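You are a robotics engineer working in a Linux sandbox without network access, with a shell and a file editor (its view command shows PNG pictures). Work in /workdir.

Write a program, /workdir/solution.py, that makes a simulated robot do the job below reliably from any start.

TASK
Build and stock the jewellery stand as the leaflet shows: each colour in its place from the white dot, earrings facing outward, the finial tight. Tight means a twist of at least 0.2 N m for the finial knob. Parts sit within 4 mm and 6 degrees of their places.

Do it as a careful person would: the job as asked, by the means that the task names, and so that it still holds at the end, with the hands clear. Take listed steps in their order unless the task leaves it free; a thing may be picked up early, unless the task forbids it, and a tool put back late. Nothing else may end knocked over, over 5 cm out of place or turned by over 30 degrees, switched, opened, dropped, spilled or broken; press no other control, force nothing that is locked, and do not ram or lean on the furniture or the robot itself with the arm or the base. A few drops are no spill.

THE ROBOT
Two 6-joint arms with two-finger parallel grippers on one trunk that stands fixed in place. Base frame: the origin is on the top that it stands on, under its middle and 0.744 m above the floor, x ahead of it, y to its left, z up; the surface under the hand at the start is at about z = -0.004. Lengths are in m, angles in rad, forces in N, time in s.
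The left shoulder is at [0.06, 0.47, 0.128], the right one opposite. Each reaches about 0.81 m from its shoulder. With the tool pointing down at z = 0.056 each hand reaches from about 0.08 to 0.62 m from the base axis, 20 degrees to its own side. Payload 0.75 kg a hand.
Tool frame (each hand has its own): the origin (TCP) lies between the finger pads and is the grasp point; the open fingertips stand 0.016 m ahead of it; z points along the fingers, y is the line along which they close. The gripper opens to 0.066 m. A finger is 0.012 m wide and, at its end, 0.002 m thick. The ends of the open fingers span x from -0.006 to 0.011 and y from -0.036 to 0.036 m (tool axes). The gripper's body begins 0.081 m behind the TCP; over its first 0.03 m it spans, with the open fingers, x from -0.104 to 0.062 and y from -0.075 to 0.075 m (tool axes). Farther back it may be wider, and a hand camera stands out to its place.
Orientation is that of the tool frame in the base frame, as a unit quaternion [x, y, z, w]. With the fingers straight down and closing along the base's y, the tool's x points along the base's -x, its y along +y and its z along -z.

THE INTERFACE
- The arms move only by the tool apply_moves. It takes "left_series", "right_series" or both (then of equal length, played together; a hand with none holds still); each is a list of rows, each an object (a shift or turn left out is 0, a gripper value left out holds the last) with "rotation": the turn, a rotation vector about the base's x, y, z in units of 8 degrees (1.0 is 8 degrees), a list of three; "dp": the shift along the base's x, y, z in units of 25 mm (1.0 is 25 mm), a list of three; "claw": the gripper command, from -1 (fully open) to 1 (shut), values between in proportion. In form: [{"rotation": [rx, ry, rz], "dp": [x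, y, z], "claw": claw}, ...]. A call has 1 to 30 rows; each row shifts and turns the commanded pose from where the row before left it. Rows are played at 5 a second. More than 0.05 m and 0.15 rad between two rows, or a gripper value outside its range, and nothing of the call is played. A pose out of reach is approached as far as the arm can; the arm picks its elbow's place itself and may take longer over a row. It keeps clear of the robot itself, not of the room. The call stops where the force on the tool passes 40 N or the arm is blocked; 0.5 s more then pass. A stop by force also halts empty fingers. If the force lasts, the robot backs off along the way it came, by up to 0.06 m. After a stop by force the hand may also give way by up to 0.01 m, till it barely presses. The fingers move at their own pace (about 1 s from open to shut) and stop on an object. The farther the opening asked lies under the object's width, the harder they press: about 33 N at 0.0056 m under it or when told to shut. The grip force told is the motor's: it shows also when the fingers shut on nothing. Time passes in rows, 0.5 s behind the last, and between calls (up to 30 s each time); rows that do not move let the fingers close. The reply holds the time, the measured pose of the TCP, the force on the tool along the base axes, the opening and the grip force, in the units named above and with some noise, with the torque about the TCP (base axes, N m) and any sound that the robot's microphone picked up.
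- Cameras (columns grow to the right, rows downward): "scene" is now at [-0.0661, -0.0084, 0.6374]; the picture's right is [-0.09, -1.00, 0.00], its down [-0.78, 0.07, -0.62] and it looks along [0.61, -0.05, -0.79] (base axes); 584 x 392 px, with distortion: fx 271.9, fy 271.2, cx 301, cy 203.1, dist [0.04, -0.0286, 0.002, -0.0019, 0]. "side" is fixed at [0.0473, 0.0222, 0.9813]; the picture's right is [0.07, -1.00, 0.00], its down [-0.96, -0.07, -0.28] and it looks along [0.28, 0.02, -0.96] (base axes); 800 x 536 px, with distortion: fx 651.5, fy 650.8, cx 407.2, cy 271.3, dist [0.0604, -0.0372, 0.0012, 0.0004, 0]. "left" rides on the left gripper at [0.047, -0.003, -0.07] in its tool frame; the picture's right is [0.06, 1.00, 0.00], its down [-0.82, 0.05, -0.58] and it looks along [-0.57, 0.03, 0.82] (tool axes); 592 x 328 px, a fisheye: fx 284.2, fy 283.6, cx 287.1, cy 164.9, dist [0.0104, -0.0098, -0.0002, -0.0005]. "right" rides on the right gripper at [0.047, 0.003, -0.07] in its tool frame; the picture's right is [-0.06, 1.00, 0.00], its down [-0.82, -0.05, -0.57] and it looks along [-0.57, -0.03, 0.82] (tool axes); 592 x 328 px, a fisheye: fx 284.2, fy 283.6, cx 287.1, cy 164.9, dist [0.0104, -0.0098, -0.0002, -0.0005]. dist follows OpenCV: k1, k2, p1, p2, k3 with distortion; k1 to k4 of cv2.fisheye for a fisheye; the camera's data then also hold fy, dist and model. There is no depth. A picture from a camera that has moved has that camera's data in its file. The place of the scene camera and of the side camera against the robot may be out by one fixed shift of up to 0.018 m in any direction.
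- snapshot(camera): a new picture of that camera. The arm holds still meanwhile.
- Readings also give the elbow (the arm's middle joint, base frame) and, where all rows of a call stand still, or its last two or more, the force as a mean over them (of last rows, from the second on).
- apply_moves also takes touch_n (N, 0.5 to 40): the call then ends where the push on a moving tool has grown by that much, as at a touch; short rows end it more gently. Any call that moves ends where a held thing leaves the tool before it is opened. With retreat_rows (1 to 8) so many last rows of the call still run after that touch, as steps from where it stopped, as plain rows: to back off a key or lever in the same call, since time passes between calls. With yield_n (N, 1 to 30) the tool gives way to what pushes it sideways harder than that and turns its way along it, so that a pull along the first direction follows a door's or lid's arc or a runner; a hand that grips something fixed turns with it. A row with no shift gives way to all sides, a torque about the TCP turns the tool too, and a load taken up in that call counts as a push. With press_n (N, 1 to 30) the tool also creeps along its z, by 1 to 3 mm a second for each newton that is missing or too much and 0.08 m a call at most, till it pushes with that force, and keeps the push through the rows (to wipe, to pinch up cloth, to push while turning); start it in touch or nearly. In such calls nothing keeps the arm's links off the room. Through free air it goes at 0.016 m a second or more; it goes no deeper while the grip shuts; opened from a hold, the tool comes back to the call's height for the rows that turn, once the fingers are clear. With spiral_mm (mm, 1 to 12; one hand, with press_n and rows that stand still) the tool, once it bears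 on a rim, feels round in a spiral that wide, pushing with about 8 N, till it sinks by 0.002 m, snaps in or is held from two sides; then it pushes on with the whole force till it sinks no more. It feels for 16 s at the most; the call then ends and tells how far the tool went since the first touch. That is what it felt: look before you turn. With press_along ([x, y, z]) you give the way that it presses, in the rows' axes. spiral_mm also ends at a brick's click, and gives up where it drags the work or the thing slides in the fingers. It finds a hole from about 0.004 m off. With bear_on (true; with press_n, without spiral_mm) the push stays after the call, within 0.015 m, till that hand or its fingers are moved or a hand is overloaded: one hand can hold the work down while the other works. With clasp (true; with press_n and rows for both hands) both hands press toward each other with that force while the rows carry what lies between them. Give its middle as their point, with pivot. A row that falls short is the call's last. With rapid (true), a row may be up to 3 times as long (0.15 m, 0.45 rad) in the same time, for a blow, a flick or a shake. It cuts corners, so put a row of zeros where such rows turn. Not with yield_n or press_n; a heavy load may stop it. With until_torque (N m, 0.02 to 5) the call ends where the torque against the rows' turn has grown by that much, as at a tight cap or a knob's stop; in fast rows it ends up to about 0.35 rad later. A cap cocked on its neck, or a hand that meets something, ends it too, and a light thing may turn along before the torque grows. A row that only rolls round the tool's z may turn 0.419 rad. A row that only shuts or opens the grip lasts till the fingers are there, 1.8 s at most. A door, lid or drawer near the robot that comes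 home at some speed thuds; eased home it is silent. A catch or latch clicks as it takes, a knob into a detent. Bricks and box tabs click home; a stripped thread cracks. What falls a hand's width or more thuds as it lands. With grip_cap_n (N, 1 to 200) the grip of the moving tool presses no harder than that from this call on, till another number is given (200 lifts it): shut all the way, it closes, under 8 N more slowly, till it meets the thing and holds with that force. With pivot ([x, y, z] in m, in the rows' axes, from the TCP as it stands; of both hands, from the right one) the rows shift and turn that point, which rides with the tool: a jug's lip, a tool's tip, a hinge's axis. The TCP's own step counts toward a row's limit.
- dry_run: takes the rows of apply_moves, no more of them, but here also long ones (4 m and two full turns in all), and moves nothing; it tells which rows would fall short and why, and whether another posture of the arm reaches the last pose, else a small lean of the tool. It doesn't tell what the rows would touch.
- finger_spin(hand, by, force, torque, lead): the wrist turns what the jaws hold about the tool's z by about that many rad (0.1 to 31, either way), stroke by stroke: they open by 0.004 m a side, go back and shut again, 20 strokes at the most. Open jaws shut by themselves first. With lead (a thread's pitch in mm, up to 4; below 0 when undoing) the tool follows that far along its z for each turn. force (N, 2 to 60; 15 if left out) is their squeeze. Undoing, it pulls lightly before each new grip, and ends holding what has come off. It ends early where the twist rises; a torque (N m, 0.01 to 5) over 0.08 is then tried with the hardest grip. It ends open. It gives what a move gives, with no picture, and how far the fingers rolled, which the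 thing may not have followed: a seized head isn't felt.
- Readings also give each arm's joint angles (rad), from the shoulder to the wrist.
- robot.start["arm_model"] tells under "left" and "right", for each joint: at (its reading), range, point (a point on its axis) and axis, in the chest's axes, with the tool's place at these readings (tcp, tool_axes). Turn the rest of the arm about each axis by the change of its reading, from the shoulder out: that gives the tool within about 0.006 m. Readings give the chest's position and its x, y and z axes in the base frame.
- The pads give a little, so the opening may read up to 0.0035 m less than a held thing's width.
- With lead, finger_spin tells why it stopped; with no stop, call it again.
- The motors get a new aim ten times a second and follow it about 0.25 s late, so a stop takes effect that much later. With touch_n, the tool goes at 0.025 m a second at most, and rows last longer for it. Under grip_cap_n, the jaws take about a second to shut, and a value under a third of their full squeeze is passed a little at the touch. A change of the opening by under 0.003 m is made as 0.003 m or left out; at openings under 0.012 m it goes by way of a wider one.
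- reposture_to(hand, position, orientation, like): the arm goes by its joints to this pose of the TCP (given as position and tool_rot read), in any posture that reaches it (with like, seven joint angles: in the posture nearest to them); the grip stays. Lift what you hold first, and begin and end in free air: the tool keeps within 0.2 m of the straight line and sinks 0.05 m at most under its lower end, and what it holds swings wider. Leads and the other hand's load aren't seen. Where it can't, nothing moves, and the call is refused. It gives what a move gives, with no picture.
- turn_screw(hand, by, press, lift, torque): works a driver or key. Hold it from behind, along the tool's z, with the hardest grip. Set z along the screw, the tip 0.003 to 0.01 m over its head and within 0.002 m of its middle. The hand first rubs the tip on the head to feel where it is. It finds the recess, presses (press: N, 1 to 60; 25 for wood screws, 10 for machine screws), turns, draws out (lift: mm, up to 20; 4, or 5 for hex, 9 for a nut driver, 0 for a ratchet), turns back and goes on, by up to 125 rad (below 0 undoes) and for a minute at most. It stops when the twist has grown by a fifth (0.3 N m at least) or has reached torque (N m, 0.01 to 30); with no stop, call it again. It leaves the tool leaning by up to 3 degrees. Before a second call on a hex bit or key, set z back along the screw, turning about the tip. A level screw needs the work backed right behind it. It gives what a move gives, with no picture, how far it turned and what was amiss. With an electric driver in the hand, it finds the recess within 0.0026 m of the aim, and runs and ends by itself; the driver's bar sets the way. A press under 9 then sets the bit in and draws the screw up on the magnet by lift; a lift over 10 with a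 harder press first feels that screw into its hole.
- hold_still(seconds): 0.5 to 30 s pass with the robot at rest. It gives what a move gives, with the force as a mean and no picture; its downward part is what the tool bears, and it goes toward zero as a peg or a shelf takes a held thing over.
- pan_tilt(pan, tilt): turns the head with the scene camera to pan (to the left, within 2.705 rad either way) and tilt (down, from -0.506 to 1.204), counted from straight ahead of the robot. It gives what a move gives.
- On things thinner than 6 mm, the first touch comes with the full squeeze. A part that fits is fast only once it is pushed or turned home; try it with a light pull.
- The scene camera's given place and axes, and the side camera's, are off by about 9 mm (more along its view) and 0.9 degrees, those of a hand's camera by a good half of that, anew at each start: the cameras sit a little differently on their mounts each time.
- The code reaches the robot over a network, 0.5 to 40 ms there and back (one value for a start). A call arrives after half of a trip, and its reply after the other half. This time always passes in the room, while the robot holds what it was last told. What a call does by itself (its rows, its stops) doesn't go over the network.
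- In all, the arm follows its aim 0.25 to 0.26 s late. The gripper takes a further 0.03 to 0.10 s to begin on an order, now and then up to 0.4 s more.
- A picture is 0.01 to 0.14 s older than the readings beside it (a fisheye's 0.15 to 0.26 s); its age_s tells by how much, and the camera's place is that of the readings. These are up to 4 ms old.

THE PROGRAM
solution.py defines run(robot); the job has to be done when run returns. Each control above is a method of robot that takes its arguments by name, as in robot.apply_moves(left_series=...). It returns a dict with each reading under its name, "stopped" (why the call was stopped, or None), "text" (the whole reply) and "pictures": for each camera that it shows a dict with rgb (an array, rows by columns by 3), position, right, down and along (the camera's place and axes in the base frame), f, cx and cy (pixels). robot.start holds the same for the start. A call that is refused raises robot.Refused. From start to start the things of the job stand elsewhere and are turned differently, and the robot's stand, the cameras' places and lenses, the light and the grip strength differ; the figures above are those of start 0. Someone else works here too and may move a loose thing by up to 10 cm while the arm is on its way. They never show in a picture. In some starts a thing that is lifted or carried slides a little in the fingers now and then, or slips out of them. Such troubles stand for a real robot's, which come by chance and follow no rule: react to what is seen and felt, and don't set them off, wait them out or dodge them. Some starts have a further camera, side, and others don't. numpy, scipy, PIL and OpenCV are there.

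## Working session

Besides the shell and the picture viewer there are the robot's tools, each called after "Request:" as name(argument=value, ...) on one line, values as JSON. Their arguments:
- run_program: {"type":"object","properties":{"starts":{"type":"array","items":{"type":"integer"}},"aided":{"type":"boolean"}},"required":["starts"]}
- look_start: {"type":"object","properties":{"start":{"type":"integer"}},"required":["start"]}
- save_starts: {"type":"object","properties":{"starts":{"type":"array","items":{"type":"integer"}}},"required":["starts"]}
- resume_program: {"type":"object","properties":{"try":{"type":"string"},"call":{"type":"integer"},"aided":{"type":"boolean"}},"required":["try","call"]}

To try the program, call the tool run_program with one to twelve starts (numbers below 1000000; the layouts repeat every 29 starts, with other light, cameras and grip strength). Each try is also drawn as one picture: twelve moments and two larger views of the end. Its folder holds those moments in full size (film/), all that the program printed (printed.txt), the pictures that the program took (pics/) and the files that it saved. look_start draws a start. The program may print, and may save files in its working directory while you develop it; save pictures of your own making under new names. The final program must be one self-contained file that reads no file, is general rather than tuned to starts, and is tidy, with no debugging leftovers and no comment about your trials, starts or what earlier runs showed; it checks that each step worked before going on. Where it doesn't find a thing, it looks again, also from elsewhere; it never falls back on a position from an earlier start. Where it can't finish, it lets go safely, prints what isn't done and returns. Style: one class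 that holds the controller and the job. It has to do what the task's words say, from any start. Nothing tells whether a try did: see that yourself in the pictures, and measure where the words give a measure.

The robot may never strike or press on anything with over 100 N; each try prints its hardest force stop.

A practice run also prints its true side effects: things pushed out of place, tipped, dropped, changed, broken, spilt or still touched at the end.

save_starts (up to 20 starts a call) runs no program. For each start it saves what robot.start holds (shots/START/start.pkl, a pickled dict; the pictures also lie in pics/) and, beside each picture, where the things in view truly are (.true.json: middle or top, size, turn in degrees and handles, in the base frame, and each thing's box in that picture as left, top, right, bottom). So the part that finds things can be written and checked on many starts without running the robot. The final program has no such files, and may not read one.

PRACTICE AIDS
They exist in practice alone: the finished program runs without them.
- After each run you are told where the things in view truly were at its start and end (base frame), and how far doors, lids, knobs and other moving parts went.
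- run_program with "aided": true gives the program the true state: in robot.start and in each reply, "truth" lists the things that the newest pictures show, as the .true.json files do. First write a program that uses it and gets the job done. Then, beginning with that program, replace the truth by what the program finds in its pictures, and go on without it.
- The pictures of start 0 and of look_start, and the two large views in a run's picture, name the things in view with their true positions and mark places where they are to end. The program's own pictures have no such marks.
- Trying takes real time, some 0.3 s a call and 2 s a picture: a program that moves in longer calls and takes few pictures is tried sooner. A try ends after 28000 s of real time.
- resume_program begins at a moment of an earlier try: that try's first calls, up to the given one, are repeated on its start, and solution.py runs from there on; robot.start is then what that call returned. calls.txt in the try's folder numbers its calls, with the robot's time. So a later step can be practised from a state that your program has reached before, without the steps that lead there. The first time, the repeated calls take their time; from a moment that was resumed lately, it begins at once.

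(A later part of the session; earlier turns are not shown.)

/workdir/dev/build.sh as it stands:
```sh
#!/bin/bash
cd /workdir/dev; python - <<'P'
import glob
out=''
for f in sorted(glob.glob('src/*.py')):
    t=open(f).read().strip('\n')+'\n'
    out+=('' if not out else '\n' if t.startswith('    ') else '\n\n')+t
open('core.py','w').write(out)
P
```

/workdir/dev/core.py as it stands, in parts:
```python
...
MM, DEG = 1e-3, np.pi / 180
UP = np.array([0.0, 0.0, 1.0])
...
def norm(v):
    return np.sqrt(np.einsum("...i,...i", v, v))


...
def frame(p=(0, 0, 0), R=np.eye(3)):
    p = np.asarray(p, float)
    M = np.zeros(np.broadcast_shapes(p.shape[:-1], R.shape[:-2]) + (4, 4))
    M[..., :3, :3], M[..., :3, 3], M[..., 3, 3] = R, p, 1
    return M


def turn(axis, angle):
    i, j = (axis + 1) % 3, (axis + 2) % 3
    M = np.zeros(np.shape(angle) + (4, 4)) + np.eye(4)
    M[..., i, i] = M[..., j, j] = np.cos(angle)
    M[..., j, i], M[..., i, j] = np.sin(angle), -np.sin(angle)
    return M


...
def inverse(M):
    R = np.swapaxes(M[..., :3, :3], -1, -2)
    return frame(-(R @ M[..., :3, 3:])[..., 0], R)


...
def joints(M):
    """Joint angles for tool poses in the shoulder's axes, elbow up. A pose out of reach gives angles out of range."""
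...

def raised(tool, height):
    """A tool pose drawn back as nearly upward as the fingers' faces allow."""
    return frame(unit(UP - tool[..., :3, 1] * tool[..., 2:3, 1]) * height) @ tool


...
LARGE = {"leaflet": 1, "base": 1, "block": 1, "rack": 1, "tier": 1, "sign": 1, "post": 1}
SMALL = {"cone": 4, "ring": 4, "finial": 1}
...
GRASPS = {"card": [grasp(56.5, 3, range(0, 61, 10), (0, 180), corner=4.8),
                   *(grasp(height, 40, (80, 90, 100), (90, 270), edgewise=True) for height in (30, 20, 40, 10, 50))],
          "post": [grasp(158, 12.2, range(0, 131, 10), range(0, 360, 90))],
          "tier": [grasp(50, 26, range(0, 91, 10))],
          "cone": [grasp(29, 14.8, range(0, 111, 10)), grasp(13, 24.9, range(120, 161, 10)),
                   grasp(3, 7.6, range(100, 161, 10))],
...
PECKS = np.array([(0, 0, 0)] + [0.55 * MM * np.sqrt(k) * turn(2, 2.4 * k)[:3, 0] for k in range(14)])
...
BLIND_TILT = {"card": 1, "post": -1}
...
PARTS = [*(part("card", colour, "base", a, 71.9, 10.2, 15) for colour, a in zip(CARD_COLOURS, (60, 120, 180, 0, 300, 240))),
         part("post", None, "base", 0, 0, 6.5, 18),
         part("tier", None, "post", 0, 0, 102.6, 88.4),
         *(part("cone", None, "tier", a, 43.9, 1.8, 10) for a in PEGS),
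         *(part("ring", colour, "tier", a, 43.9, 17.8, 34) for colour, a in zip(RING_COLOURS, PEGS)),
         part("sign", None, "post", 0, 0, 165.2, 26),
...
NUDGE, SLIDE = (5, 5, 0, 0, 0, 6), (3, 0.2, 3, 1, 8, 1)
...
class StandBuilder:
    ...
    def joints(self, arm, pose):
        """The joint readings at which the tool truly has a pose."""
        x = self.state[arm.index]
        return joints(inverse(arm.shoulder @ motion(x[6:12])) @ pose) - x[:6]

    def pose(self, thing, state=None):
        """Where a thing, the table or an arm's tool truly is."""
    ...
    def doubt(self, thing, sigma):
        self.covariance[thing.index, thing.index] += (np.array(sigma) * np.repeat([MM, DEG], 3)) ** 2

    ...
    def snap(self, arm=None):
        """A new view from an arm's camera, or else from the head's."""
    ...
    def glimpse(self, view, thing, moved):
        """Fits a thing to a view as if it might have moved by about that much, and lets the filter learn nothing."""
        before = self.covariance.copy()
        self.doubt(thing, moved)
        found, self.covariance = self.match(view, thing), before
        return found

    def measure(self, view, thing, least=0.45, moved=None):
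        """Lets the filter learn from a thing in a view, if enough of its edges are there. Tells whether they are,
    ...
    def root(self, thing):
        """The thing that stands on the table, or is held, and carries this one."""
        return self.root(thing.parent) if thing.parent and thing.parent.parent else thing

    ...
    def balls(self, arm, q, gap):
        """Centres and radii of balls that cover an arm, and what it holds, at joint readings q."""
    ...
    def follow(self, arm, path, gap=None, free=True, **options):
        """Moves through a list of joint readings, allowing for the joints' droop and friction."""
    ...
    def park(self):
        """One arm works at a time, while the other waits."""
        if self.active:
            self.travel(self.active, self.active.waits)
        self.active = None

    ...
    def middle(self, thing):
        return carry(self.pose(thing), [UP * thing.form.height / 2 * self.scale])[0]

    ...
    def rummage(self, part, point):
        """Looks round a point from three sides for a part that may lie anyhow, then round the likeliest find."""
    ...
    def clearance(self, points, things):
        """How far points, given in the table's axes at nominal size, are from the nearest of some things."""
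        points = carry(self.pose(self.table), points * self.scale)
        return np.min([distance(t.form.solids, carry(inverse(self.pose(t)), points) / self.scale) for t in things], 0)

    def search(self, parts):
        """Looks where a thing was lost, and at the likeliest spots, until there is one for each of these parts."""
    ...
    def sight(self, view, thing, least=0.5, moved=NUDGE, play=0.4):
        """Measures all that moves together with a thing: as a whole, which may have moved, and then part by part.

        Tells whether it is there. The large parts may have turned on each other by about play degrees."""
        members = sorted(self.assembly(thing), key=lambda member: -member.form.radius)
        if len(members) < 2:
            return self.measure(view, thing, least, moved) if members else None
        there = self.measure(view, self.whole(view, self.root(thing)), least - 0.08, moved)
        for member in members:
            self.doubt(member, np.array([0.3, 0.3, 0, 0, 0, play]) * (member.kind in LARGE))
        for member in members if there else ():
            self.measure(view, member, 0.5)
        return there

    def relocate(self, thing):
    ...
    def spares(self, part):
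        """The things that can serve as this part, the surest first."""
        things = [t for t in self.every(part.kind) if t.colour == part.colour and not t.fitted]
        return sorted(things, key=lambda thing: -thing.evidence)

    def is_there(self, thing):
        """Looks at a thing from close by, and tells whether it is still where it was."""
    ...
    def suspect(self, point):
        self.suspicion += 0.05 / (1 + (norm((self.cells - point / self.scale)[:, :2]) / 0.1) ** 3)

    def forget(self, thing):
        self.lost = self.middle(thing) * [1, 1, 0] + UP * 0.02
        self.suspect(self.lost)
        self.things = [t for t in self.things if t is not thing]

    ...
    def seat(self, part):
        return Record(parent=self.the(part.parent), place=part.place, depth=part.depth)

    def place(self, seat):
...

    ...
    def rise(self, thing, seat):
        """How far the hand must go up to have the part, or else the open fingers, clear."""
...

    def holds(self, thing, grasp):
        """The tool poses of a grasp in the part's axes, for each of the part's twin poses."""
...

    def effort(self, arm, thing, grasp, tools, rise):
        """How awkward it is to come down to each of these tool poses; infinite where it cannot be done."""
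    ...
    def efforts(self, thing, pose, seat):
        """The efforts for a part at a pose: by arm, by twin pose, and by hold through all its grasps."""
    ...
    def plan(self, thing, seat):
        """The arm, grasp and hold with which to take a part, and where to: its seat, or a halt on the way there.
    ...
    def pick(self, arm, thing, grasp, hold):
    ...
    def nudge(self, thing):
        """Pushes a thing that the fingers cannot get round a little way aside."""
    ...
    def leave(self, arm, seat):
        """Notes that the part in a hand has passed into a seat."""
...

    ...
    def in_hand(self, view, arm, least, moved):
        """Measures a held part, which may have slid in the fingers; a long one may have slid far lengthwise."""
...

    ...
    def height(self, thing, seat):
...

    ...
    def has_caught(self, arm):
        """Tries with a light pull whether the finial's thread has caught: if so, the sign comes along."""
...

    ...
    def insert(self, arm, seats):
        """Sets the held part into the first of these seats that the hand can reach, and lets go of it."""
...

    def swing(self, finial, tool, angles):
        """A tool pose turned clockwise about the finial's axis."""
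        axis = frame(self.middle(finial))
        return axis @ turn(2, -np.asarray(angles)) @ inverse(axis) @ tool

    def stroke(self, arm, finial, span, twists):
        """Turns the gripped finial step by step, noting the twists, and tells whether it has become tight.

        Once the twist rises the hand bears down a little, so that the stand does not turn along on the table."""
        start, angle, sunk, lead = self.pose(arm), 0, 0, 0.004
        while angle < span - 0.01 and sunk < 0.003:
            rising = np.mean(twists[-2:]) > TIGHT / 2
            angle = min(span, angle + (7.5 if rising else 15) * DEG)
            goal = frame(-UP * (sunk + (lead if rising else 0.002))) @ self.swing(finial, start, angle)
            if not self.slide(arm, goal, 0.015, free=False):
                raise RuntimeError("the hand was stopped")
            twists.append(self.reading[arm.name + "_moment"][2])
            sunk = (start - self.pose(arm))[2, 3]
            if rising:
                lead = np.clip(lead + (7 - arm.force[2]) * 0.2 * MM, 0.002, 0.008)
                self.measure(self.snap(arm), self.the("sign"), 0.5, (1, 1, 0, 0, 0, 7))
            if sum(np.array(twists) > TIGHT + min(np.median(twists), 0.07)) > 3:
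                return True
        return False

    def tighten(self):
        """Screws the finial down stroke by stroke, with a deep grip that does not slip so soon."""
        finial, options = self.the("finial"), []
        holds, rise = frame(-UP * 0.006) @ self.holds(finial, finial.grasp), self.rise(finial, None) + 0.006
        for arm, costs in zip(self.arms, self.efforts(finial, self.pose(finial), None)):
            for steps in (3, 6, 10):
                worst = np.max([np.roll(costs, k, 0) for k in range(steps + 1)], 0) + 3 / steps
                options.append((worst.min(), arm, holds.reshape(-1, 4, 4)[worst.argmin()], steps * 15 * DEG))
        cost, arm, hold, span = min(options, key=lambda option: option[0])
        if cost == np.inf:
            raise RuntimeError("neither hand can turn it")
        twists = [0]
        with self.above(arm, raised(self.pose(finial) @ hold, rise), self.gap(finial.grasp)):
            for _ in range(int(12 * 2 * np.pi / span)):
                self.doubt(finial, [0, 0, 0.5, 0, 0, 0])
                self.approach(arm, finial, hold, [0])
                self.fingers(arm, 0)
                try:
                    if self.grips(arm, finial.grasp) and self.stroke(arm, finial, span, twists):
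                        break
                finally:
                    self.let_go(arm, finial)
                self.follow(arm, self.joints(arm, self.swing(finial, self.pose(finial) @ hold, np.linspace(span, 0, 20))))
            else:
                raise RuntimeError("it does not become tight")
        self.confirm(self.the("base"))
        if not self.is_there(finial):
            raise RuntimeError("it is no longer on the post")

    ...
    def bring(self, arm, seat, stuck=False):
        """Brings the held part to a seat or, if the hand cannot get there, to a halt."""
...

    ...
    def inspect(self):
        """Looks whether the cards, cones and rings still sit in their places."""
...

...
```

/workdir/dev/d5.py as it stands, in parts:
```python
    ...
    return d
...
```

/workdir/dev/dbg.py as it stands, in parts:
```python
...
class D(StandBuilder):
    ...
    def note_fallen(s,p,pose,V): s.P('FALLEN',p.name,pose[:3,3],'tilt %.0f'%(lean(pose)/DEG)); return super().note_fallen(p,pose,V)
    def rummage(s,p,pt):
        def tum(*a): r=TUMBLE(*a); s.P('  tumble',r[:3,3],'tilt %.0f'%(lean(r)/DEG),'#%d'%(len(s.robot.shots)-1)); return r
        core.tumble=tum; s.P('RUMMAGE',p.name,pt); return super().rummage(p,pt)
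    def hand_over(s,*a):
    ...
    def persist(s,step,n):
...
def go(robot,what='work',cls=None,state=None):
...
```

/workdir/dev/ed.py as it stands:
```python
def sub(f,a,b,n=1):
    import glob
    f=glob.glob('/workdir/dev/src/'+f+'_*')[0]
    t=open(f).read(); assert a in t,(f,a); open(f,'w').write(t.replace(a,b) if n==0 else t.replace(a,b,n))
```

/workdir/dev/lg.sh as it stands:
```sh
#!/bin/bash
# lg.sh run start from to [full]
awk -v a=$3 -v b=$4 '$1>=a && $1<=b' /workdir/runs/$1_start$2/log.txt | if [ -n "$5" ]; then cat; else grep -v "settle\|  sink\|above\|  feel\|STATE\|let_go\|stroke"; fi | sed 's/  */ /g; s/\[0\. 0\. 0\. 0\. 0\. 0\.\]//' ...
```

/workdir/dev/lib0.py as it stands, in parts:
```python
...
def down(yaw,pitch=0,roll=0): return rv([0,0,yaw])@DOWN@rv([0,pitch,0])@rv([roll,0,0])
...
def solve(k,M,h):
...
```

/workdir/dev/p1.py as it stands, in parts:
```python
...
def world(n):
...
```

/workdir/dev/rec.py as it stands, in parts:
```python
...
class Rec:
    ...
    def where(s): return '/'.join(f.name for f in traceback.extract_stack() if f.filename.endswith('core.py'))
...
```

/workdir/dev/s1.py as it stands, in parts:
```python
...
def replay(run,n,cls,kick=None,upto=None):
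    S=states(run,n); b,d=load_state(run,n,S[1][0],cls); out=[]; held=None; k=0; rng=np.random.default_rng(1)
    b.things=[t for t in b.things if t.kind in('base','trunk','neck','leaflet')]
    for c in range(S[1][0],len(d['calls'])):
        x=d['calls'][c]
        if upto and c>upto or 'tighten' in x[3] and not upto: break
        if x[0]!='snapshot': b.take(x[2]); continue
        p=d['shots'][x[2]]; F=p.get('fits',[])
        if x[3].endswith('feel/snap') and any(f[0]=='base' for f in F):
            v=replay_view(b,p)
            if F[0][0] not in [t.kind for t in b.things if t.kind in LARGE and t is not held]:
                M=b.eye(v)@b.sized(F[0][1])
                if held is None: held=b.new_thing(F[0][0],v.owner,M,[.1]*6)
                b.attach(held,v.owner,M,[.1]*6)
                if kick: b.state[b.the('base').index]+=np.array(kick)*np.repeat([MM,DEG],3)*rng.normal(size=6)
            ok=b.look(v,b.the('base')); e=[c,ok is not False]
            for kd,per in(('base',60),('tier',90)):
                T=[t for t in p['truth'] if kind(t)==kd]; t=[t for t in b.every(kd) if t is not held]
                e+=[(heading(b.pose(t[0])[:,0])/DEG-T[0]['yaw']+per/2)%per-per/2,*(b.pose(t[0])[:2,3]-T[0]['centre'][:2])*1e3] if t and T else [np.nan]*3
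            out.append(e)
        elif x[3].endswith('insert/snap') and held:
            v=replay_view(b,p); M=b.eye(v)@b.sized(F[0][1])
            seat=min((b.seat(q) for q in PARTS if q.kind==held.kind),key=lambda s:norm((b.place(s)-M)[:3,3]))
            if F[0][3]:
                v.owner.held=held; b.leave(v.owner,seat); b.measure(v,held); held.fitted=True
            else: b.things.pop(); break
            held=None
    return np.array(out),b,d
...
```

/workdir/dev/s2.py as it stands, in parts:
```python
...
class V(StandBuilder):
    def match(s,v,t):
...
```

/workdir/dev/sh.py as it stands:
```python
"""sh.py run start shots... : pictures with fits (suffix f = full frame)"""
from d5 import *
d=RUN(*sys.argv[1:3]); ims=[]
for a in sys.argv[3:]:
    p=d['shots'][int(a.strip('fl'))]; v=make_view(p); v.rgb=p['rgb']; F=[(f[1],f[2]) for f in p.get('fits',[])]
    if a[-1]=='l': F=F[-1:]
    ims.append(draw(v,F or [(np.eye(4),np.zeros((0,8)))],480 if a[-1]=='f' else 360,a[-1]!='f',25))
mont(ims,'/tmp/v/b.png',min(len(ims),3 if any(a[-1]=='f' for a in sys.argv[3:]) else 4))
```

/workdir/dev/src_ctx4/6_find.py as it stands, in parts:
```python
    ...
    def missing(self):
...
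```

```bash
cd /workdir/dev; tail -48 ../runs/039_start120/log.txt | sed 's/  */ /g; s/t[0-9]* //' | cut -c1-110
```

```text
924 stroke [-1.8 0.8 1.9] F [-3. -6. 0.] o25.2 M 0.02
925 stroke [-1.6 0.5 1.5] F [-3. -6. -0.] o25.2 M 0.07
926 stroke [-1.3 1.4 2. ] F [-2. -6. -0.] o25.2 M 0.06
927 stroke [-1.1 1.1 2.1] F [-2. -5. 0.] o25.2 M 0.03
928 stroke [-0.8 0.4 1.7] F [-2. -6. 0.] o25.2 M 0.05
929 let_go [-0.5 -0.4 0.1] F [-1. -3. -1.] o25.2 
930 fingers 39.1 0.1
932 see finial 0.81/0.81 len398 sur1.1 [ 0.2 -0.2 -0.4 -0. 0. 0. ] #191
933 settle [0.2 0.8 2.3] F [2. 3. 3.] o39.1 
934 settle [ 0.1 0.4 -0.4] F [2. 3. 3.] o39.1 
935 fingers 25.3 32.6
936 stroke [-0.6 -0.3 2.1] F [3. 6. 6.] o25.3 M 0.06
937 stroke [-1.3 0. 2. ] F [3. 6. 5.] o25.3 M 0.07
938 stroke [-1.7 0.6 2. ] F [3. 6. 5.] o25.3 M 0.05
939 stroke [-0.8 0.8 2. ] F [3. 6. 5.] o25.3 M 0.20
940 stroke [-1.5 0.9 3.9] F [2. 6. 6.] o25.3 M 0.28
941 see sign 0.32/0.66 len356 sur2.5 MOVED [ 0.3 -1.3 -0.7 -0.2 -0.1 -4.3] #192
942 stroke [-1.1 0.6 4.8] F [1. 1. 8.] o25.3 M 0.25
943 see sign 0.54/0.68 len380 sur1.3 MOVED [ 1.8 -0.3 0.4 -0. -0.1 -0.2] #193
944 stroke [-2.9 1.1 3.5] F [ 1. 1. 10.] o25.2 M 0.38
945 see sign 0.57/0.71 len375 sur1.6 MOVED [ 3.7 -0.2 0.1 -0. 0. -0.5] #194
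946 stroke [-4.3 3.2 3. ] F [ 0. 6. 10.] o25.2 M 0.43
947 see sign 0.06/0.81 len397 sur0.6 MOVED [ 1.9 1.7 0.1 0.1 -0. -0.4] #195
948 stroke [-2.7 0.3 2.8] F [-3. -5. 0.] o25.2 M 0.25
949 see sign 0.13/0.00 len466 sur0.1 BAD [0. 0. 0. 0. 0. 0.] #196
950 stroke [-1. -0.9 4.3] F [-1. -5. 3.] o25.2 M 0.38
951 see sign 0.17/0.21 len428 sur0.1 BAD [0. 0. 0. 0. 0. 0.] #197
952 let_go [-0.2 -0.1 -0. ] F [-0. -1. 0.] o25.2 
953 fingers 39.1 0.0
954 above [-0.6 0.7 -0.4] F [-3. -6. -4.] o39.1 
956 see base 0.59/0.60 len214 sur2.2 [ 2. 6.9 0.5 0.1 0.1 -9.2] #198
956 see tier 0.55/0.54 len350 sur1.7 [ 1. 0.3 0.2 -0.2 0.2 0. ] #198
956 see sign 0.61/0.84 len307 sur3.3 MOVED [-1.2 1.4 0.2 0. 0.1 -2.2] #198
956 see post 0.00 len0 sur0.0 BAD [0. 0. 0. 0. 0. 0.] #198
958 see finial 0.71 len208 sur2.0 [-1.7 -0.8 2. -0. -0. 0. ] #199
960 see card 0.77 len193 sur4.7 [ 2.6 -2.4 -0.7 2.6 -0.4 1.6] #200
962 see card 0.74 len198 sur3.5 [-0.5 -1.9 -0.6 2. 0. 0.8] #201
964 see card 0.80 len195 sur3.0 [ 0.3 1.3 1. -1.8 1.5 1.5] #202
968 see card 0.68 len191 sur1.3 [-0.8 -1. -0.4 0.4 -0.6 -0.6] #203
971 see card 0.83 len197 sur1.4 [ 1.3 -0. 0.8 1.1 -0.1 0.4] #204
974 see ring 0.73 len192 sur2.4 [0.4 3.5 0.9 0.2 0.8 0. ] #205
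976 see cone 0.72 len161 sur2.0 [-0.1 1.7 0.6 -0.4 0.2 0. ] #206
979 see ring 0.67 len229 sur1.7 [-1.1 -1.9 -0.2 0.2 -0. 0.1] #207
981 see ring 0.73 len231 sur2.1 [-1.5 -1.7 -0.3 0.9 -0.3 -0. ] #208
983 see cone 0.72 len119 sur2.0 [-1.4 -0.3 -0.1 0.1 -0.4 0.1] #209
985 see cone 0.71 len179 sur3.1 [ 0.2 -2.1 0.7 0.6 0.1 -0.1] #210
987 see ring 0.69 len248 sur1.7 [-0.2 -1.8 0.8 -0.3 0.7 0. ] #211
989 see cone 0.66 len171 sur2.1 [ 0.3 -1.5 0.6 0.2 0.1 0. ] #212
```

```bash
cd /workdir/dev; python - <<'P'
from ed import sub
sub('6','''        there = self.measure(view, self.whole(view, self.root(thing)), least - 0.08, moved)
        for member in members:
            self.doubt(member, np.array([0.3, 0.3, 0, 0, 0, play]) * (member.kind in LARGE))
        for member in members if there else ():
            self.measure(view, member, 0.5)
        return there
''','''        root = self.root(thing)
        for member in members:
            self.doubt(member, np.array([0.3, 0.3, 0, 0, 0, play]) * (member.kind in LARGE))
        for sigma in (moved, (1, 1, 0, 0, 0, moved[5])):
            whole = self.whole(view, root)
            found = self.glimpse(view, whole, sigma)
            if found.share > max(self.match(view, whole).share, 0.3) + 0.05:
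                self.state[root.index] += found.cross[root.index] @ np.linalg.solve(found.spread, found.twist)
                self.doubt(root, [1, 1, 0, 0, 0, 1])
        for member in members:
            self.measure(view, member, 0.5)
        found = self.match(view, self.whole(view, root))
        return bool(found.share > least - 0.05) if found.length else None
''')
sub('7','''    def swing(self, finial, tool, angles):
        """A tool pose turned clockwise about the finial's axis."""
        axis = frame(self.middle(finial))
        return axis @ turn(2, -np.asarray(angles)) @ inverse(axis) @ tool

''','')
sub('1','''def raised(tool, height):''','''def swung(tool, centre, angles):
    """A tool pose turned clockwise about the upright through a point."""
    return frame(centre) @ turn(2, -np.asarray(angles)) @ frame(-centre) @ tool


def raised(tool, height):''')
sub('7','start, angle, sunk, lead = self.pose(arm), 0, 0, 0.004','start, centre, angle, sunk, lead = self.pose(arm), self.middle(finial), 0, 0, 0.004')
sub('7','self.swing(finial, start, angle)','swung(start, centre, angle)')
sub('7','''                self.follow(arm, self.joints(arm, self.swing(finial, self.pose(finial) @ hold, np.linspace(span, 0, 20))))''','''                way_back = swung(self.pose(finial) @ hold, self.middle(finial), np.linspace(span, 0, 20))
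                self.follow(arm, self.joints(arm, way_back))''')
sub('7','0.5, (1, 1, 0, 0, 0, 7))','0.5, (1.5, 1.5, 0, 0, 0, 8))')
P
./build.sh; export OPENBLAS_NUM_THREADS=1; (python s2.py > /tmp/a.txt 2>&1 & python s1.py New > /tmp/b.txt 2>&1; wait); cat /tmp/a.txt /tmp/b.txt;  (python s1.py New "(3,3,0,0,0,3)" > /tmp/a.txt 2>&1 & python s1.py New "(.7,.7,0,0,0,1)" > /tmp/b.txt 2>&1; wait); grep -o "bad [1-9]\|rms.*" /tmp/a.txt /tmp/b.txt
```

```text
30: [-2, 0, 0] W0.64 W0.64 W0.64 W0.63 W0.70 [0, 1, 0] fi71 ca88 ca86 ca88 ca87 ca82 ca86 ri78 ri64 co59 ri75 co76 co71 ri81 co74 
117: [-2, 2, 1] W0.58 W0.58 W0.58 W0.58 W0.68 [0, 1, 1] fi70 ca76 ca83 ca82 ca86 ca74 ca83 ri76 ri67 co63 co76 ri68 co68 ri71 co69 
118: [-4, 0, 0] W0.59 W0.58 W0.59 W0.58 W0.68 [0, -1, 0] fi81 ri56 ca81 ca72 [0, -1, 0] W0.54 W0.52 W0.53 W0.52 W0.66 [0, -1, 0] ca87 ca77 ca82 ca82 ca93 ri71 ri69 ri68 co75 co54 [0, -1, 0] W0.66 W0.65 W0.66 W0.65 W0.76 [0, -1, 0] co64 co66 co78 
119: [-3, 0, -1] W0.46 W0.45 W0.46 W0.45 W0.56 [0, 0, 0] fi69 ca87 ca73 ca76 ca83 ca86 ca82 ri69 co69 ri66 co72 co68 ri82 ri73 co75 
120: [9, 12, 11] W0.48 W0.23 W0.49 W0.49 W0.59 [0, 1, 0] fi64 ca79 ca76 ca82 ca67 ca88 ri74 co72 ri68 ri74 co73 co69 ri72 co68 
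121: [-4, 0, -2] W0.62 W0.62 W0.62 W0.62 W0.72 [0, 0, -1] fi76 ri65 ca84 ca83 ca87 ca87 ca91 ca84 ri66 ri82 ri65 co62 co64 co68 co75 
125: [-4, -1, -1] W0.59 W0.60 W0.60 W0.60 W0.71 [-1, -1, 0] fi83 ca81 ca87 ca87 ca85 ca88 ca92 co76 ri75 ri56 co77 ri81 co73 ri81 co69 
126: [-4, -1, -1] W0.57 W0.57 W0.57 W0.57 W0.60 [-1, 0, 1] fi72 ca85 ca89 ca78 ca77 ca81 ca89 co60 co57 ri61 ri68 co71 ri63 ri74 co65 
136: [-3, -2, -1] W0.61 W0.60 W0.60 W0.60 W0.68 [-1, -1, 0] fi76 ca81 ca79 ca83 ca85 ca84 ca89 ri68 co47 ri81 ri76 co69 ri66 co67 co58 
30 26 bad 0 max [0.2 0.7 0.4 1.  0.9 0.4] | 60 26 bad 0 max [0.2 1.  1.1 0.8 0.5 0.7] | 117 26 bad 0 max [0.6 0.6 0.7 1.7 1.3 1.4] | 118 40 bad 0 max [0.6 0.6 0.6 0.6 0.6 0.7] | 119 36 bad 0 max [0.4 0.5 0.4 0.7 0.6 1. ] | 120 38 bad 0 max [0.4 0.4 1.  1.2 0.6 0.5] | 121 36 bad 0 max [2.4 0.3 0.6 0.8 0.6 0.9] | 125 36 bad 0 max [1.  0.6 1.7 2.2 0.7 1. ] | 126 36 bad 0 max [0.4 0.5 0.8 0.9 0.5 0.8] | 136 36 bad 0 max [0.7 1.  0.5 1.4 0.8 0.7] | 60 40 bad 0 max [0.4 0.6 1.1 0.9 0.8 0.4] | 92 36 bad 0 max [0.8 0.9 0.3 0.6 1.3 1.2] | 97 36 bad 0 max [0.7 0.7 0.5 1.8 1.  1.2] | 
rms [0.29 0.33 0.37 0.6  0.41 0.47] p95 [0.6  0.7  0.82 1.1  0.82 0.97] 140s
/tmp/a.txt:rms [0.68 1.26 1.21 0.72 1.23 1.16] p95 [1.5  2.71 2.46 1.34 2.5  2.46] 143s
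/tmp/b.txt:rms [0.61 0.86 0.87 0.61 0.66 0.61] p95 [1.29 1.8  1.93 1.24 1.23 1.18] 143s
```

```bash
cd /workdir/dev; python - <<'P'
from ed import sub
# fence
sub('5','''        """The free distance round an arm for each row of joint readings, up to enough."""
        centres, radii = self.balls(arm, q, gap)
        free = centres[..., 2] - radii - self.pose(self.table)[2, 3]
        free = np.where(free > 0, np.minimum(free - floor, enough), free - 0.03)
        for thing in self.things:
            if thing is not arm.held and all(thing is not t for t in ignore):
                M, form = self.pose(thing), thing.form
''','''        """The free distance round an arm for each row of joint readings, up to enough.

        Furniture may stand beyond the farthest part, so the room ends there."""
        centres, radii = self.balls(arm, q, gap)
        poses = [self.pose(thing) for thing in self.things]
        far = max([0.65] + [M[0, 3] + 0.09 for thing, M in zip(self.things, poses) if thing.kind in GRASPS])
        free = centres[..., 2] - radii - self.pose(self.table)[2, 3]
        free = np.minimum(free - np.where(free > 0, floor, 0.03), far - centres[..., 0] - radii).clip(None, enough)
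        for thing, M in zip(self.things, poses):
            if thing is not arm.held and all(thing is not t for t in ignore):
                form = thing.form
''')
# edgewise only off a seat
sub('7','''            blind = 1.5 * (holds[..., 2, 0] * BLIND_TILT.get(thing.kind, 0) > 0.05)
            costs.append([self.effort(arm, thing, grasp, pose @ holds, self.rise(thing, seat)) + blind for arm in self.arms])''','''            blind = holds[..., 2, 0] * BLIND_TILT.get(thing.kind, 0) > 0.05
            extra = 1.5 * blind + ((np.inf if seat else 8) if grasp.edgewise else 0)
            costs.append([self.effort(arm, thing, grasp, pose @ holds, rise) + extra for arm in self.arms])''')
sub('7','''        costs = []
        for grasp in GRASPS[thing.kind]:''','''        costs, rise = [], self.rise(thing, seat)
        for grasp in GRASPS[thing.kind]:''')
sub('7',' + 12 * slant[able] + 8 * grasp.edgewise',' + 12 * slant[able]')
# lodge
sub('7','''            if thing.over and norm((self.pose(thing) - self.place(thing.over))[:2, 3]) < 0.008:
                self.leave(arm, thing.over)
            else:
                self.forget(thing)
                arm.held = None
''','''            arm.held = None
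            if thing.over and norm((self.pose(thing) - self.place(thing.over))[:2, 3]) < 0.008:
                self.lodge(thing, thing.over)
            else:
                self.forget(thing)
''')
sub('7','''    def leave(self, arm, seat):
        """Notes that the part in a hand has passed into a seat."""
        thing, arm.held = arm.held, None
''','''    def lodge(self, thing, seat):
        """Notes that a part sits in a seat."""
''')
sub('7','        thing.seat = seat if seat.depth else None\n','        thing.seat, thing.fallen = seat if seat.depth else None, thing.fallen and not seat.depth\n')
sub('7','''            self.leave(arm, seat)
''','''            arm.held = None
            self.lodge(thing, seat)
''')
sub('8','''        for _ in range(6):
            if not self.is_there(task.thing):
                self.forget(task.thing)
            elif not task.thing.seat and self.efforts(task.thing, self.pose(task.thing), None).min() == np.inf:
                self.nudge(task.thing)
            if not any(thing is task.thing for thing in self.spares(task.part)):
                raise RuntimeError("it cannot be found")
            if task.thing.seat is not task.seat:
                arm, grasp, hold, target = self.plan(task.thing, task.seat)
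                self.pick(arm, task.thing, grasp, hold)
                self.bring(arm, target)
            if task.thing.seat is task.seat:
                task.thing.fitted, self.task = task.part, None
                return
''','''        part, thing, seat = task.part, task.thing, task.seat
        if thing.fallen and (norm((self.pose(thing) - self.place(seat)).T[2:]) < [0.2, 0.008]).all():
            self.lodge(thing, seat)
        for _ in range(6):
            if not self.is_there(thing):
                self.forget(thing)
            elif not thing.seat and self.efforts(thing, self.pose(thing), None).min() == np.inf:
                self.nudge(thing)
            if not any(spare is thing for spare in self.spares(part)):
                raise RuntimeError("it cannot be found")
            if thing.seat is not seat:
                arm, grasp, hold, target = self.plan(thing, seat)
                self.pick(arm, thing, grasp, hold)
                self.bring(arm, target)
            if thing.seat is seat:
                thing.fitted, self.task = part, None
                return
''')
# lost on the stand
sub('6','''        self.lost = self.middle(thing) * [1, 1, 0] + UP * 0.02
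        self.suspect(self.lost)
        self.things = [t for t in self.things if t is not thing]
''','''        """Gives a thing up, and notes where it would land if it fell straight down."""
        fall = np.linspace(self.middle(thing), self.middle(thing) * [1, 1, 0], 40)
        self.things = [t for t in self.things if t is not thing]
        self.lost = fall[(np.minimum(self.clearance(fall / self.scale, self.things), fall[:, 2]) < 0.015).argmax()]
        self.suspect(self.lost)
''')
sub('6','def rummage(self, part, point):','def rummage(self, part, point, reach):')
sub('6','''        places = (self.cells[near < 0.17, None] + np.outer(np.arange(0.01, 0.17, 0.01), UP)).reshape(-1, 3)
''','''        levels = np.arange(max(point[2] - 0.03, 0.01), 0.17, 0.01)
        places = (self.cells[near < reach, None] + np.outer(levels, UP)).reshape(-1, 3)
''')
sub('6','''                else:
                    self.rummage(missing[0], spot if attempt else self.lost)
''','''                elif attempt:
                    self.rummage(missing[0], spot, self.rng.uniform(0.09, 0.18))
                else:
                    self.rummage(missing[0], self.lost, 0.17 if self.lost[2] < 0.08 else 0.09)
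''')
sub('6','range(30 if parts[0].kind in SMALL else 6)','range(30 if parts[0].kind in SMALL and self.setbacks < 4 else 6)')
# sinking
sub('7','''            bending = thing.kind == "card" and arm.force[2] > 5.5
            if self.height(thing, seat) < before - 0.0008 and not bending:''','''            bending = thing.kind == "card" and arm.force[2] > 5.5
            on_rim = before > seat.depth - 0.005 and arm.force[2] > 7.5
            if self.height(thing, seat) < before - 0.0008 and not bending and not on_rim:''')
sub('7','''                self.sight(self.snap(arm), seat.parent)
            self.settle''','''                self.sight(self.snap(arm), seat.parent)
            elif thing.kind not in BLIND_TILT:
                view = self.snap(arm)
                self.in_hand(view, arm, 0.5, SLIDE)
                self.sight(view, seat.parent)
            self.settle''')
sub('7','''            if self.height(thing, seat) < (0.0022 if thing.kind == "finial" else 0.003) or thing.kind == "finial" and self.has_caught(arm):''','''            if self.height(thing, seat) < home or thing.kind == "finial" and self.has_caught(arm):''')
sub('7','''        for k, peck in enumerate(PECKS''','''        home = 0.0022 if thing.kind == "finial" else 0.003 if seat.depth < 0.016 else 0.006
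        for k, peck in enumerate(PECKS''')
P
sed -i 's/def rummage(s,p,pt):/def rummage(s,p,pt,*a):/; s/super().rummage(p,pt)/super().rummage(p,pt,*a)/' dbg.py; sed -i 's/v.owner.held=held; b.leave(v.owner,seat)/b.lodge(held,seat)/' s1.py; grep -n "leave(" src/* *.py | grep -v core.py; ./build.sh
cat > p5.py <<'P'
"""cards into the finished stand"""
from p1 import *
for n in map(int,sys.argv[1:]):
    b=world(n); out=[]
    for pt in PARTS[6:-1]:
        th=b.spares(pt)[0]; b.lodge(th,b.seat(pt)); th.fitted=pt
    for pt in PARTS[:6]:
        th=b.spares(pt)[0]; seat=b.seat(pt); o=''
        for leg in range(4):
            try: a,g,h,tg=b.plan(th,seat); o+=a.name[0].upper()+'%.0f'%(np.arccos(-h[2,2])/DEG/10)
            except RuntimeError: tg=seat; o+='!!!'
            b.lodge(th,tg)
            if tg is seat: break
        out.append(o)
    print(n,*out)
P
python p5.py 0 2 5
```

```text
0 !!! !!! !!! !!! !!! !!!
2 !!! !!! !!! !!! !!! !!!
5 !!! !!! !!! !!! !!! !!!
```

```bash
cd /workdir/dev; cat > lc.sh <<'P'
#!/bin/bash
# compact log: lc.sh run start from to
./lg.sh $1 $2 $3 $4 full | python3 -c "
import sys,re
for l in sys.stdin:
    m=re.search(r'(\w+) (STOP )?\[(.*?)\] F \[(.*?)\](.*rel \[(.*?)\])?',l)
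    if m: print(m.group(1)[:2]+':'+','.join('%.1f'%float(x) for x in (m.group(6) or m.group(3)).split())+'/%d'%float(m.group(4).split()[2]),end=' ')
    else: print('\n'+re.sub(r' t\d+','',l.strip()),end=' ')
"
P
chmod +x lc.sh; ./lc.sh 039 118 242 389; grep -n TROUBLE ../runs/039_start136/log.txt
```

```text
242 see card 0.71 len257 sur1.6 [ 0.2 0.7 -0. -1.3 -1.1 -0. ] #75 
242 STATE purple card 
244 see card 0.84 len195 sur1.2 [-0. -0.8 0.3 0.4 -0.1 -0.4] #76 
244 PICK card purple left tilt -0 w3 h56 
246 see card 0.84/0.84 len249 sur0.6 [-0.1 0.2 0.2 -0.1 -0. 0. ] #77 se:-0.5,-0.5,1.0/3 
248 see card 0.76/0.77 len289 sur0.4 [ 0.1 0.1 0.1 -0. -0.1 0.1] #78 se:-0.6,0.4,1.5/2 se:-0.4,0.7,0.8/1 se:-0.3,0.3,-0.6/1 
252 see card 0.78 len345 sur0.6 [-0.1 0.1 -0.1 0. 0.2 -0. ] #79 
253 fingers 2.5 32.9 ab:0.9,-1.4,1.2/-4 
255 INSERT 0.015 
256 see card 0.89/0.90 len234 sur0.3 [-0. 0.1 0.1 0. 0.1 0. ] #80 
256 see base 0.87/0.87 len727 sur1.3 [ 0.8 0.1 0.2 0. -0.1 -0. ] #80 fe:1.0,-1.5,37.4/-1 fe:1.1,-0.1,25.4/2 
259 see base 0.82/0.85 len648 sur1.1 [ 0.1 0.1 -0.2 -0. -0. 0. ] #81 se:0.4,-0.3,19.8/2 si:0.1,-0.2,17.4/2 si:0.3,-0.5,14.9/2 si:0.5,-1.3,12.6/3 si:0.2,-3.2,12.3/9 fe:0.0,-3.5,17.7/-3 se:-1.5,1.1,14.2/-1 se:-0.5,1.2,14.9/-2 se:-1.5,-0.1,14.9/-1 se:1.0,0.9,15.7/-1 se:-0.4,-0.0,16.8/-1 si:-0.3,-0.2,15.1/1 si:-0.1,-0.4,13.8/2 si:-0.1,-0.6,13.3/2 si:-0.0,-0.5,12.3/2 si:0.1,-0.6,12.5/-1 si:0.1,-0.7,12.5/-1 si:0.4,-1.5,12.6/1 si:-0.1,-1.3,12.6/1 si:-0.3,-1.0,11.7/2 si:-0.1,-1.5,11.5/0 si:0.2,-0.5,9.7/2 si:0.2,-0.5,9.7/2 si:0.2,-0.5,9.2/2 si:0.0,-0.6,8.8/2 si:0.0,-0.6,8.4/2 si:-0.0,-0.7,7.8/3 si:-0.0,-0.8,7.6/3 fe:0.8,-1.1,21.5/-3 se:-1.6,2.3,18.8/1 se:-0.2,-0.4,21.6/-1 se:0.2,0.3,19.4/2 si:0.4,-0.3,19.1/2 si:0.5,-0.9,18.4/2 si:0.7,-0.8,17.8/2 si:0.8,-1.2,17.2/2 si:0.6,-0.7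,15.0/2 si:0.8,-1.0,14.5/2 si:0.8,-0.9,13.8/2 si:0.7,-1.1,12.6/3 si:0.7,-1.1,12.6/2 si:0.7,-1.1,12.6/3 si:0.7,-1.1,12.6/3 si:0.7,-1.6,12.6/4 si:0.7,-2.1,12.3/6 fe:1.5,-4.4,22.6/-3 se:1.3,-2.3,20.3/1 se:1.0,-1.8,20.1/1 se:0.4,-0.4,19.4/1 si:0.3,-0.8,18.7/2 si:1.2,-0.8,17.4/2 si:1.0,-1.0,15.3/2 si:1.2,-1.5,13.9/2 si:1.1,-1.0,12.8/2 si:1.0,-1.2,12.3/3 si:0.2,-2.5,11.9/7 fe:0.2,-2.0,18.1/-3 se:0.2,1.9,14.8/0 se:0.2,1.9,14.8/-1 se:0.7,1.3,16.9/0 si:1.1,0.2,15.0/2 si:0.4,0.3,13.6/1 si:1.2,0.8,13.9/2 si:1.4,0.5,13.9/2 si:1.1,0.4,13.9/2 si:1.1,0.4,13.9/1 si:0.9,0.4,13.9/2 si:0.9,0.5,13.7/2 fe:1.6,-0.0,19.6/-3 ab:2.0,-0.8,34.9/-3 
329 TROUBLE purple card it does not go in 
329 STATE purple card 
333 see base 0.87/0.88 len899 sur0.7 [ 0.4 0. -0.3 -0. -0. -0. ] #82 
333 HANDOVER 
336 see card 0.72/0.77 len229 sur1.0 [ 0.2 0. -0. -0.1 -0. 0.1] #83 
339 see card 0.77/0.77 len359 sur1.0 [ 1.5 -1.1 -0.2 -0.7 0.3 0.7] #84 
339 ear 1.32 
339 ear 0.71 
341 see card 0.81/0.81 len291 sur1.0 [ 0.2 -1.1 -0.2 0.2 0.2 -1.4] #85 
343 INSERT 0.015 
344 see card 0.86/0.73 len228 sur1.1 [-1.2 2.1 -0.2 0.4 -0.4 0.6] #86 
344 see base 0.85/0.85 len714 sur0.8 [ 0.5 -0. 0. 0. -0.1 -0. ] #86 fe:0.1,1.0,31.9/0 fe:-1.7,0.7,22.6/0 
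347 see base 0.87/0.86 len678 sur0.8 [-0.1 0. -0.1 -0. -0. 0. ] #87 se:-1.0,0.3,22.0/2 se:0.3,-0.0,21.9/2 se:0.2,-0.5,20.6/2 si:0.3,-0.8,19.4/2 si:-0.3,-0.0,15.7/1 si:0.7,-0.2,14.1/2 si:0.8,-1.2,12.9/1 si:0.2,-2.6,12.4/8 fe:-0.3,-2.1,17.6/-2 se:0.3,-1.5,19.2/-1 se:0.5,-0.8,19.5/-1 se:-1.2,2.7,16.4/1 se:0.7,1.4,17.6/0 se:1.6,-0.7,19.2/-1 se:-0.1,1.5,17.2/1 se:0.5,0.3,19.4/-1 si:0.3,-0.3,17.5/2 si:1.5,-0.7,16.2/2 si:1.3,-0.5,14.9/2 si:1.2,-0.5,13.4/3 si:1.3,-1.6,13.4/5 si:-0.3,-0.6,11.9/1 si:0.4,0.1,8.7/2 si:-0.3,-0.4,7.2/2 si:0.0,-0.8,5.8/2 si:-0.2,-0.7,4.0/2 si:-0.6,-0.1,1.4/2 si:-0.6,-0.7,1.2/3 le:-0.6,-0.7,1.2/0 
377 fingers 15.7 0.1 ab:-0.0,-0.8,-4.0/-3 
379 see card 0.86 len242 sur1.3 [ 0.6 0. 0.2 0.3 0.6 -0. ] #88 
383 see card 0.92 len202 sur0.6 [-0.3 -0.2 0.2 0.3 -0.4 -0. ] #89 
385 see card 0.81 len181 sur2.5 [ 0.8 -1.4 0.4 2.2 -1.3 0.1] #90 
387 see card 0.92 len187 sur0.5 [ 0.4 0.1 -0.3 0.2 -0.1 0.1] #91 
389 see card 0.88 len183 sur2.0 [ 0.1 -0.2 0.1 2.4 1.7 0. ] #92 
389 STATE yellow card 311:374 t692 TROUBLE cone the fingers missed it
```

```bash
cd /workdir/dev; python - <<'P'
from ed import sub
sub('7','''        while stalls < len(leads) and sticks < 6:
''','''        mark = self.height(thing, seat)
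        while stalls < len(leads) and sticks < 8:
''')
sub('7','''< before - 0.0008 and not bending and not on_rim:
                stalls, sticks = 0, sticks // 2
''','''< mark - 0.0008 and not bending and not on_rim:
                mark, stalls, sticks = self.height(thing, seat), 0, sticks // 2
''')
P
./build.sh; ./lc.sh 039 136 352 400
```

```text
ab:-0.4,1.1,3.8/-4 
353 see tier 0.61 len522 sur0.6 [-0.2 0.2 0.3 0.1 -0.1 0.2] #88 
353 STATE cone 
356 PICK cone None right tilt -100 w8 h3 
358 see cone 0.81/0.81 len287 sur1.0 [ 0.1 -0.6 -0.1 -0. 0.2 -0. ] #90 se:-0.5,-0.9,-4.2/1 se:1.5,1.0,4.3/-1 se:-0.4,-0.8,-5.5/0 se:0.1,-0.7,0.0/-2 
363 see cone 0.76/0.76 len274 sur0.7 [-0.3 0.2 -0.1 0. 0.1 0. ] #91 se:0.3,0.5,3.7/2 se:-1.5,-0.0,-3.3/3 se:-1.4,-0.0,-2.7/0 se:-0.9,0.5,-0.7/-1 se:0.6,-0.3,2.7/-1 se:-0.2,1.0,2.8/1 se:-0.5,-0.8,-0.9/-1 
371 see cone 0.23 len312 sur0.4 BAD  #92 
372 fingers 19.9 18.0 
373 fingers 32.9 0.0 ab:0.7,0.1,-2.1/-1 
374 TROUBLE cone the fingers missed it 
374 STATE cone 
376 PICK cone None right tilt -100 w8 h3 
378 see cone 0.80/0.80 len299 sur0.2 [-0. 0. 0.1 -0.1 -0. -0. ] #94 se:-0.9,-0.8,-2.1/2 se:0.1,0.1,3.0/-1 
381 see cone 0.79/0.79 len281 sur0.4 [-0.2 -0.1 -0.1 0. -0. 0. ] #95 se:-0.3,0.2,1.3/2 
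383 see cone 0.66 len309 sur1.1 [-0.3 0. -0.1 0. -0.1 0. ] #96 
384 fingers 6.5 19.4 ab:-0.7,-0.7,-5.8/-3 
386 INSERT 0 
387 see cone 0.68/0.82 len81 sur0.9 MOVED [ 2.3 -0. 2. -0.1 -2. -0. ] #97 fe:-0.4,-0.9,39.5/-1 fe:0.1,-0.8,9.8/2 se:-1.1,0.5,3.0/2 se:1.7,-0.4,4.6/-1 se:0.6,-0.2,4.1/0 si:-0.2,-0.8,-1.0/4 le:-0.2,-0.9,-1.0/2 
396 fingers 20.6 0.0 ab:0.3,0.0,1.1/-4 
398 see cone 0.76 len294 sur0.3 [-0.1 -0.5 -0.1 0.1 -0.1 0. ] #99 
400 PICK cone None right tilt 60 w15 h29 
```

```bash
cd /workdir; cat > solution.py <<'P'
import os; os.environ['OPENBLAS_NUM_THREADS']='1'
import sys; sys.path.insert(0,'/workdir/dev')
from dbg import *
class X(D):
    def job(s):
        s.lost=np.array([.3,-.06,.12])
        s.persist(s.fit_next,4); s.inspect(); s.park()
def run(robot): go(robot,'job',X,state='039_start60/state_621.pkl')
P
```

```text
(no output)
```

Request:
resume_program(try="039_start60", call=621, aided=true)

```text
start 60: the program ran to its end; ended at 2007 s after 236 calls; force stops 0; side effects: none; picture: runs/040_start60/film.png
truly, at the start (base frame, m): jewellery stand base middle [0.274, -0.031, 0.005], turned -92.0 degrees; stand post middle [0.356, 0.156, 0.088], turned 163.0 degrees; ring tier middle [0.377, 0.273, 0.022], turned 178.0 degrees; header sign middle [0.132, -0.215, 0.005], turned -50.0 degrees; ring cone middle [0.449, -0.246, 0.016], turned -127.0 degrees; resin ring middle [0.138, -0.325, -0.003], turned -31.0 degrees; ring cone middle [0.391, -0.328, 0.016], turned -110.0 degrees; resin ring middle [0.514, -0.262, -0.003], turned 121.0 degrees; ring cone middle [0.221, -0.255, 0.016], turned -20.0 degrees; resin ring middle [0.238, -0.435, -0.003], turned -2.0 degrees; ring cone middle [0.216, -0.305, 0.016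], turned 53.0 degrees; resin ring middle [0.238, -0.367, -0.003], turned 68.0 degrees; drop earring card middle [0.25, 0.247, 0.025], turned -79.0 degrees; drop earring card middle [0.218, 0.171, 0.025], turned -79.0 degrees; drop earring card middle [0.192, 0.306, 0.025], turned -79.0 degrees; drop earring card middle [0.263, 0.18, 0.025], turned -79.0 degrees
truly, at the end (base frame, m): jewellery stand base middle [0.274, -0.032, 0.005], turned -92.0 degrees; stand post middle [0.275, -0.032, 0.093], turned 178.0 degrees; ring tier middle [0.274, -0.032, 0.125], turned -1.0 degrees; header sign middle [0.132, -0.215, 0.005], turned -50.0 degrees; ring cone middle [0.449, -0.246, 0.016], turned -127.0 degrees; resin ring middle [0.138, -0.325, -0.003], turned -31.0 degrees; ring cone middle [0.305, -0.003, 0.122], turned -75.0 degrees; resin ring middle [0.514, -0.262, -0.003], turned 121.0 degrees; ring cone middle [0.303, -0.062, 0.122], turned 174.0 degrees; resin ring middle [0.238, -0.435, -0.003], turned -2.0 degrees; ring cone middle [0.294, -0.025, 0.117], turned 72.0 degrees; resin ring middle [0.238, -0.367, -0.003], turned 68.0 degrees; drop earring card middle [0.215, 0.005, 0.03], turned -122.0 degrees; drop earring card middle [0.214, -0.065, 0.03], turned -62.0 degrees; drop earring card middle [0.272, -0.103, 0.03], turned -2.0 degrees; drop earring card middle [0.334, -0.069, 0.03], turned 58.0 degrees
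fitted 10 cpu 270
```

```bash
cd /workdir/dev; ./lc.sh 040 60 0 75 | cut -c1-150; python sh.py 040 60 0f 1f 2f 3f 4f 5f
```

```text
0 STATE cone 
0 RUMMAGE cone [ 0.3 -0.06 0.12] 
8 tumble [ 0.36 -0.12 0.08] tilt 31 #2 
17 tumble [ 0.35 -0.14 0.07] tilt 8 #5 
17 FALLEN cone [ 0.35 -0.14 0.07] tilt 8 
17 see cone 0.35 len184 sur0.6 BAD  #5 
17 see cone 0.12 len187 sur0.5 BAD  #5 
17 see cone 0.36 len185 sur1.1 BAD  #5 
22 RUMMAGE cone [ 0.42 -0.08 0.01] 
30 tumble [ 0.48 -0.1 -0. ] tilt 11 #10 
38 tumble [ 0.48 -0.12 0.01] tilt 92 #13 
38 FALLEN cone [ 0.48 -0.12 0.01] tilt 92 
38 see cone 0.33 len232 sur0.4 BAD  #13 
38 see cone 0.24 len209 sur0.3 BAD  #13 
38 see cone 0.27 len222 sur0.6 BAD  #13 
49 RUMMAGE cone [ 0.29 -0.11 0.01] 
57 tumble [ 0.35 -0.11 0.13] tilt 98 #21 
66 tumble [ 0.39 -0.13 0.1 ] tilt 39 #24 
66 FALLEN cone [ 0.39 -0.13 0.1 ] tilt 39 
66 see cone 0.26 len215 sur0.3 BAD  #24 
66 see cone 0.21 len183 sur0.4 BAD  #24 
66 see cone 0.18 len164 sur0.5 BAD  #24 
72 RUMMAGE cone [ 0.37 -0.05 0.01] 
```

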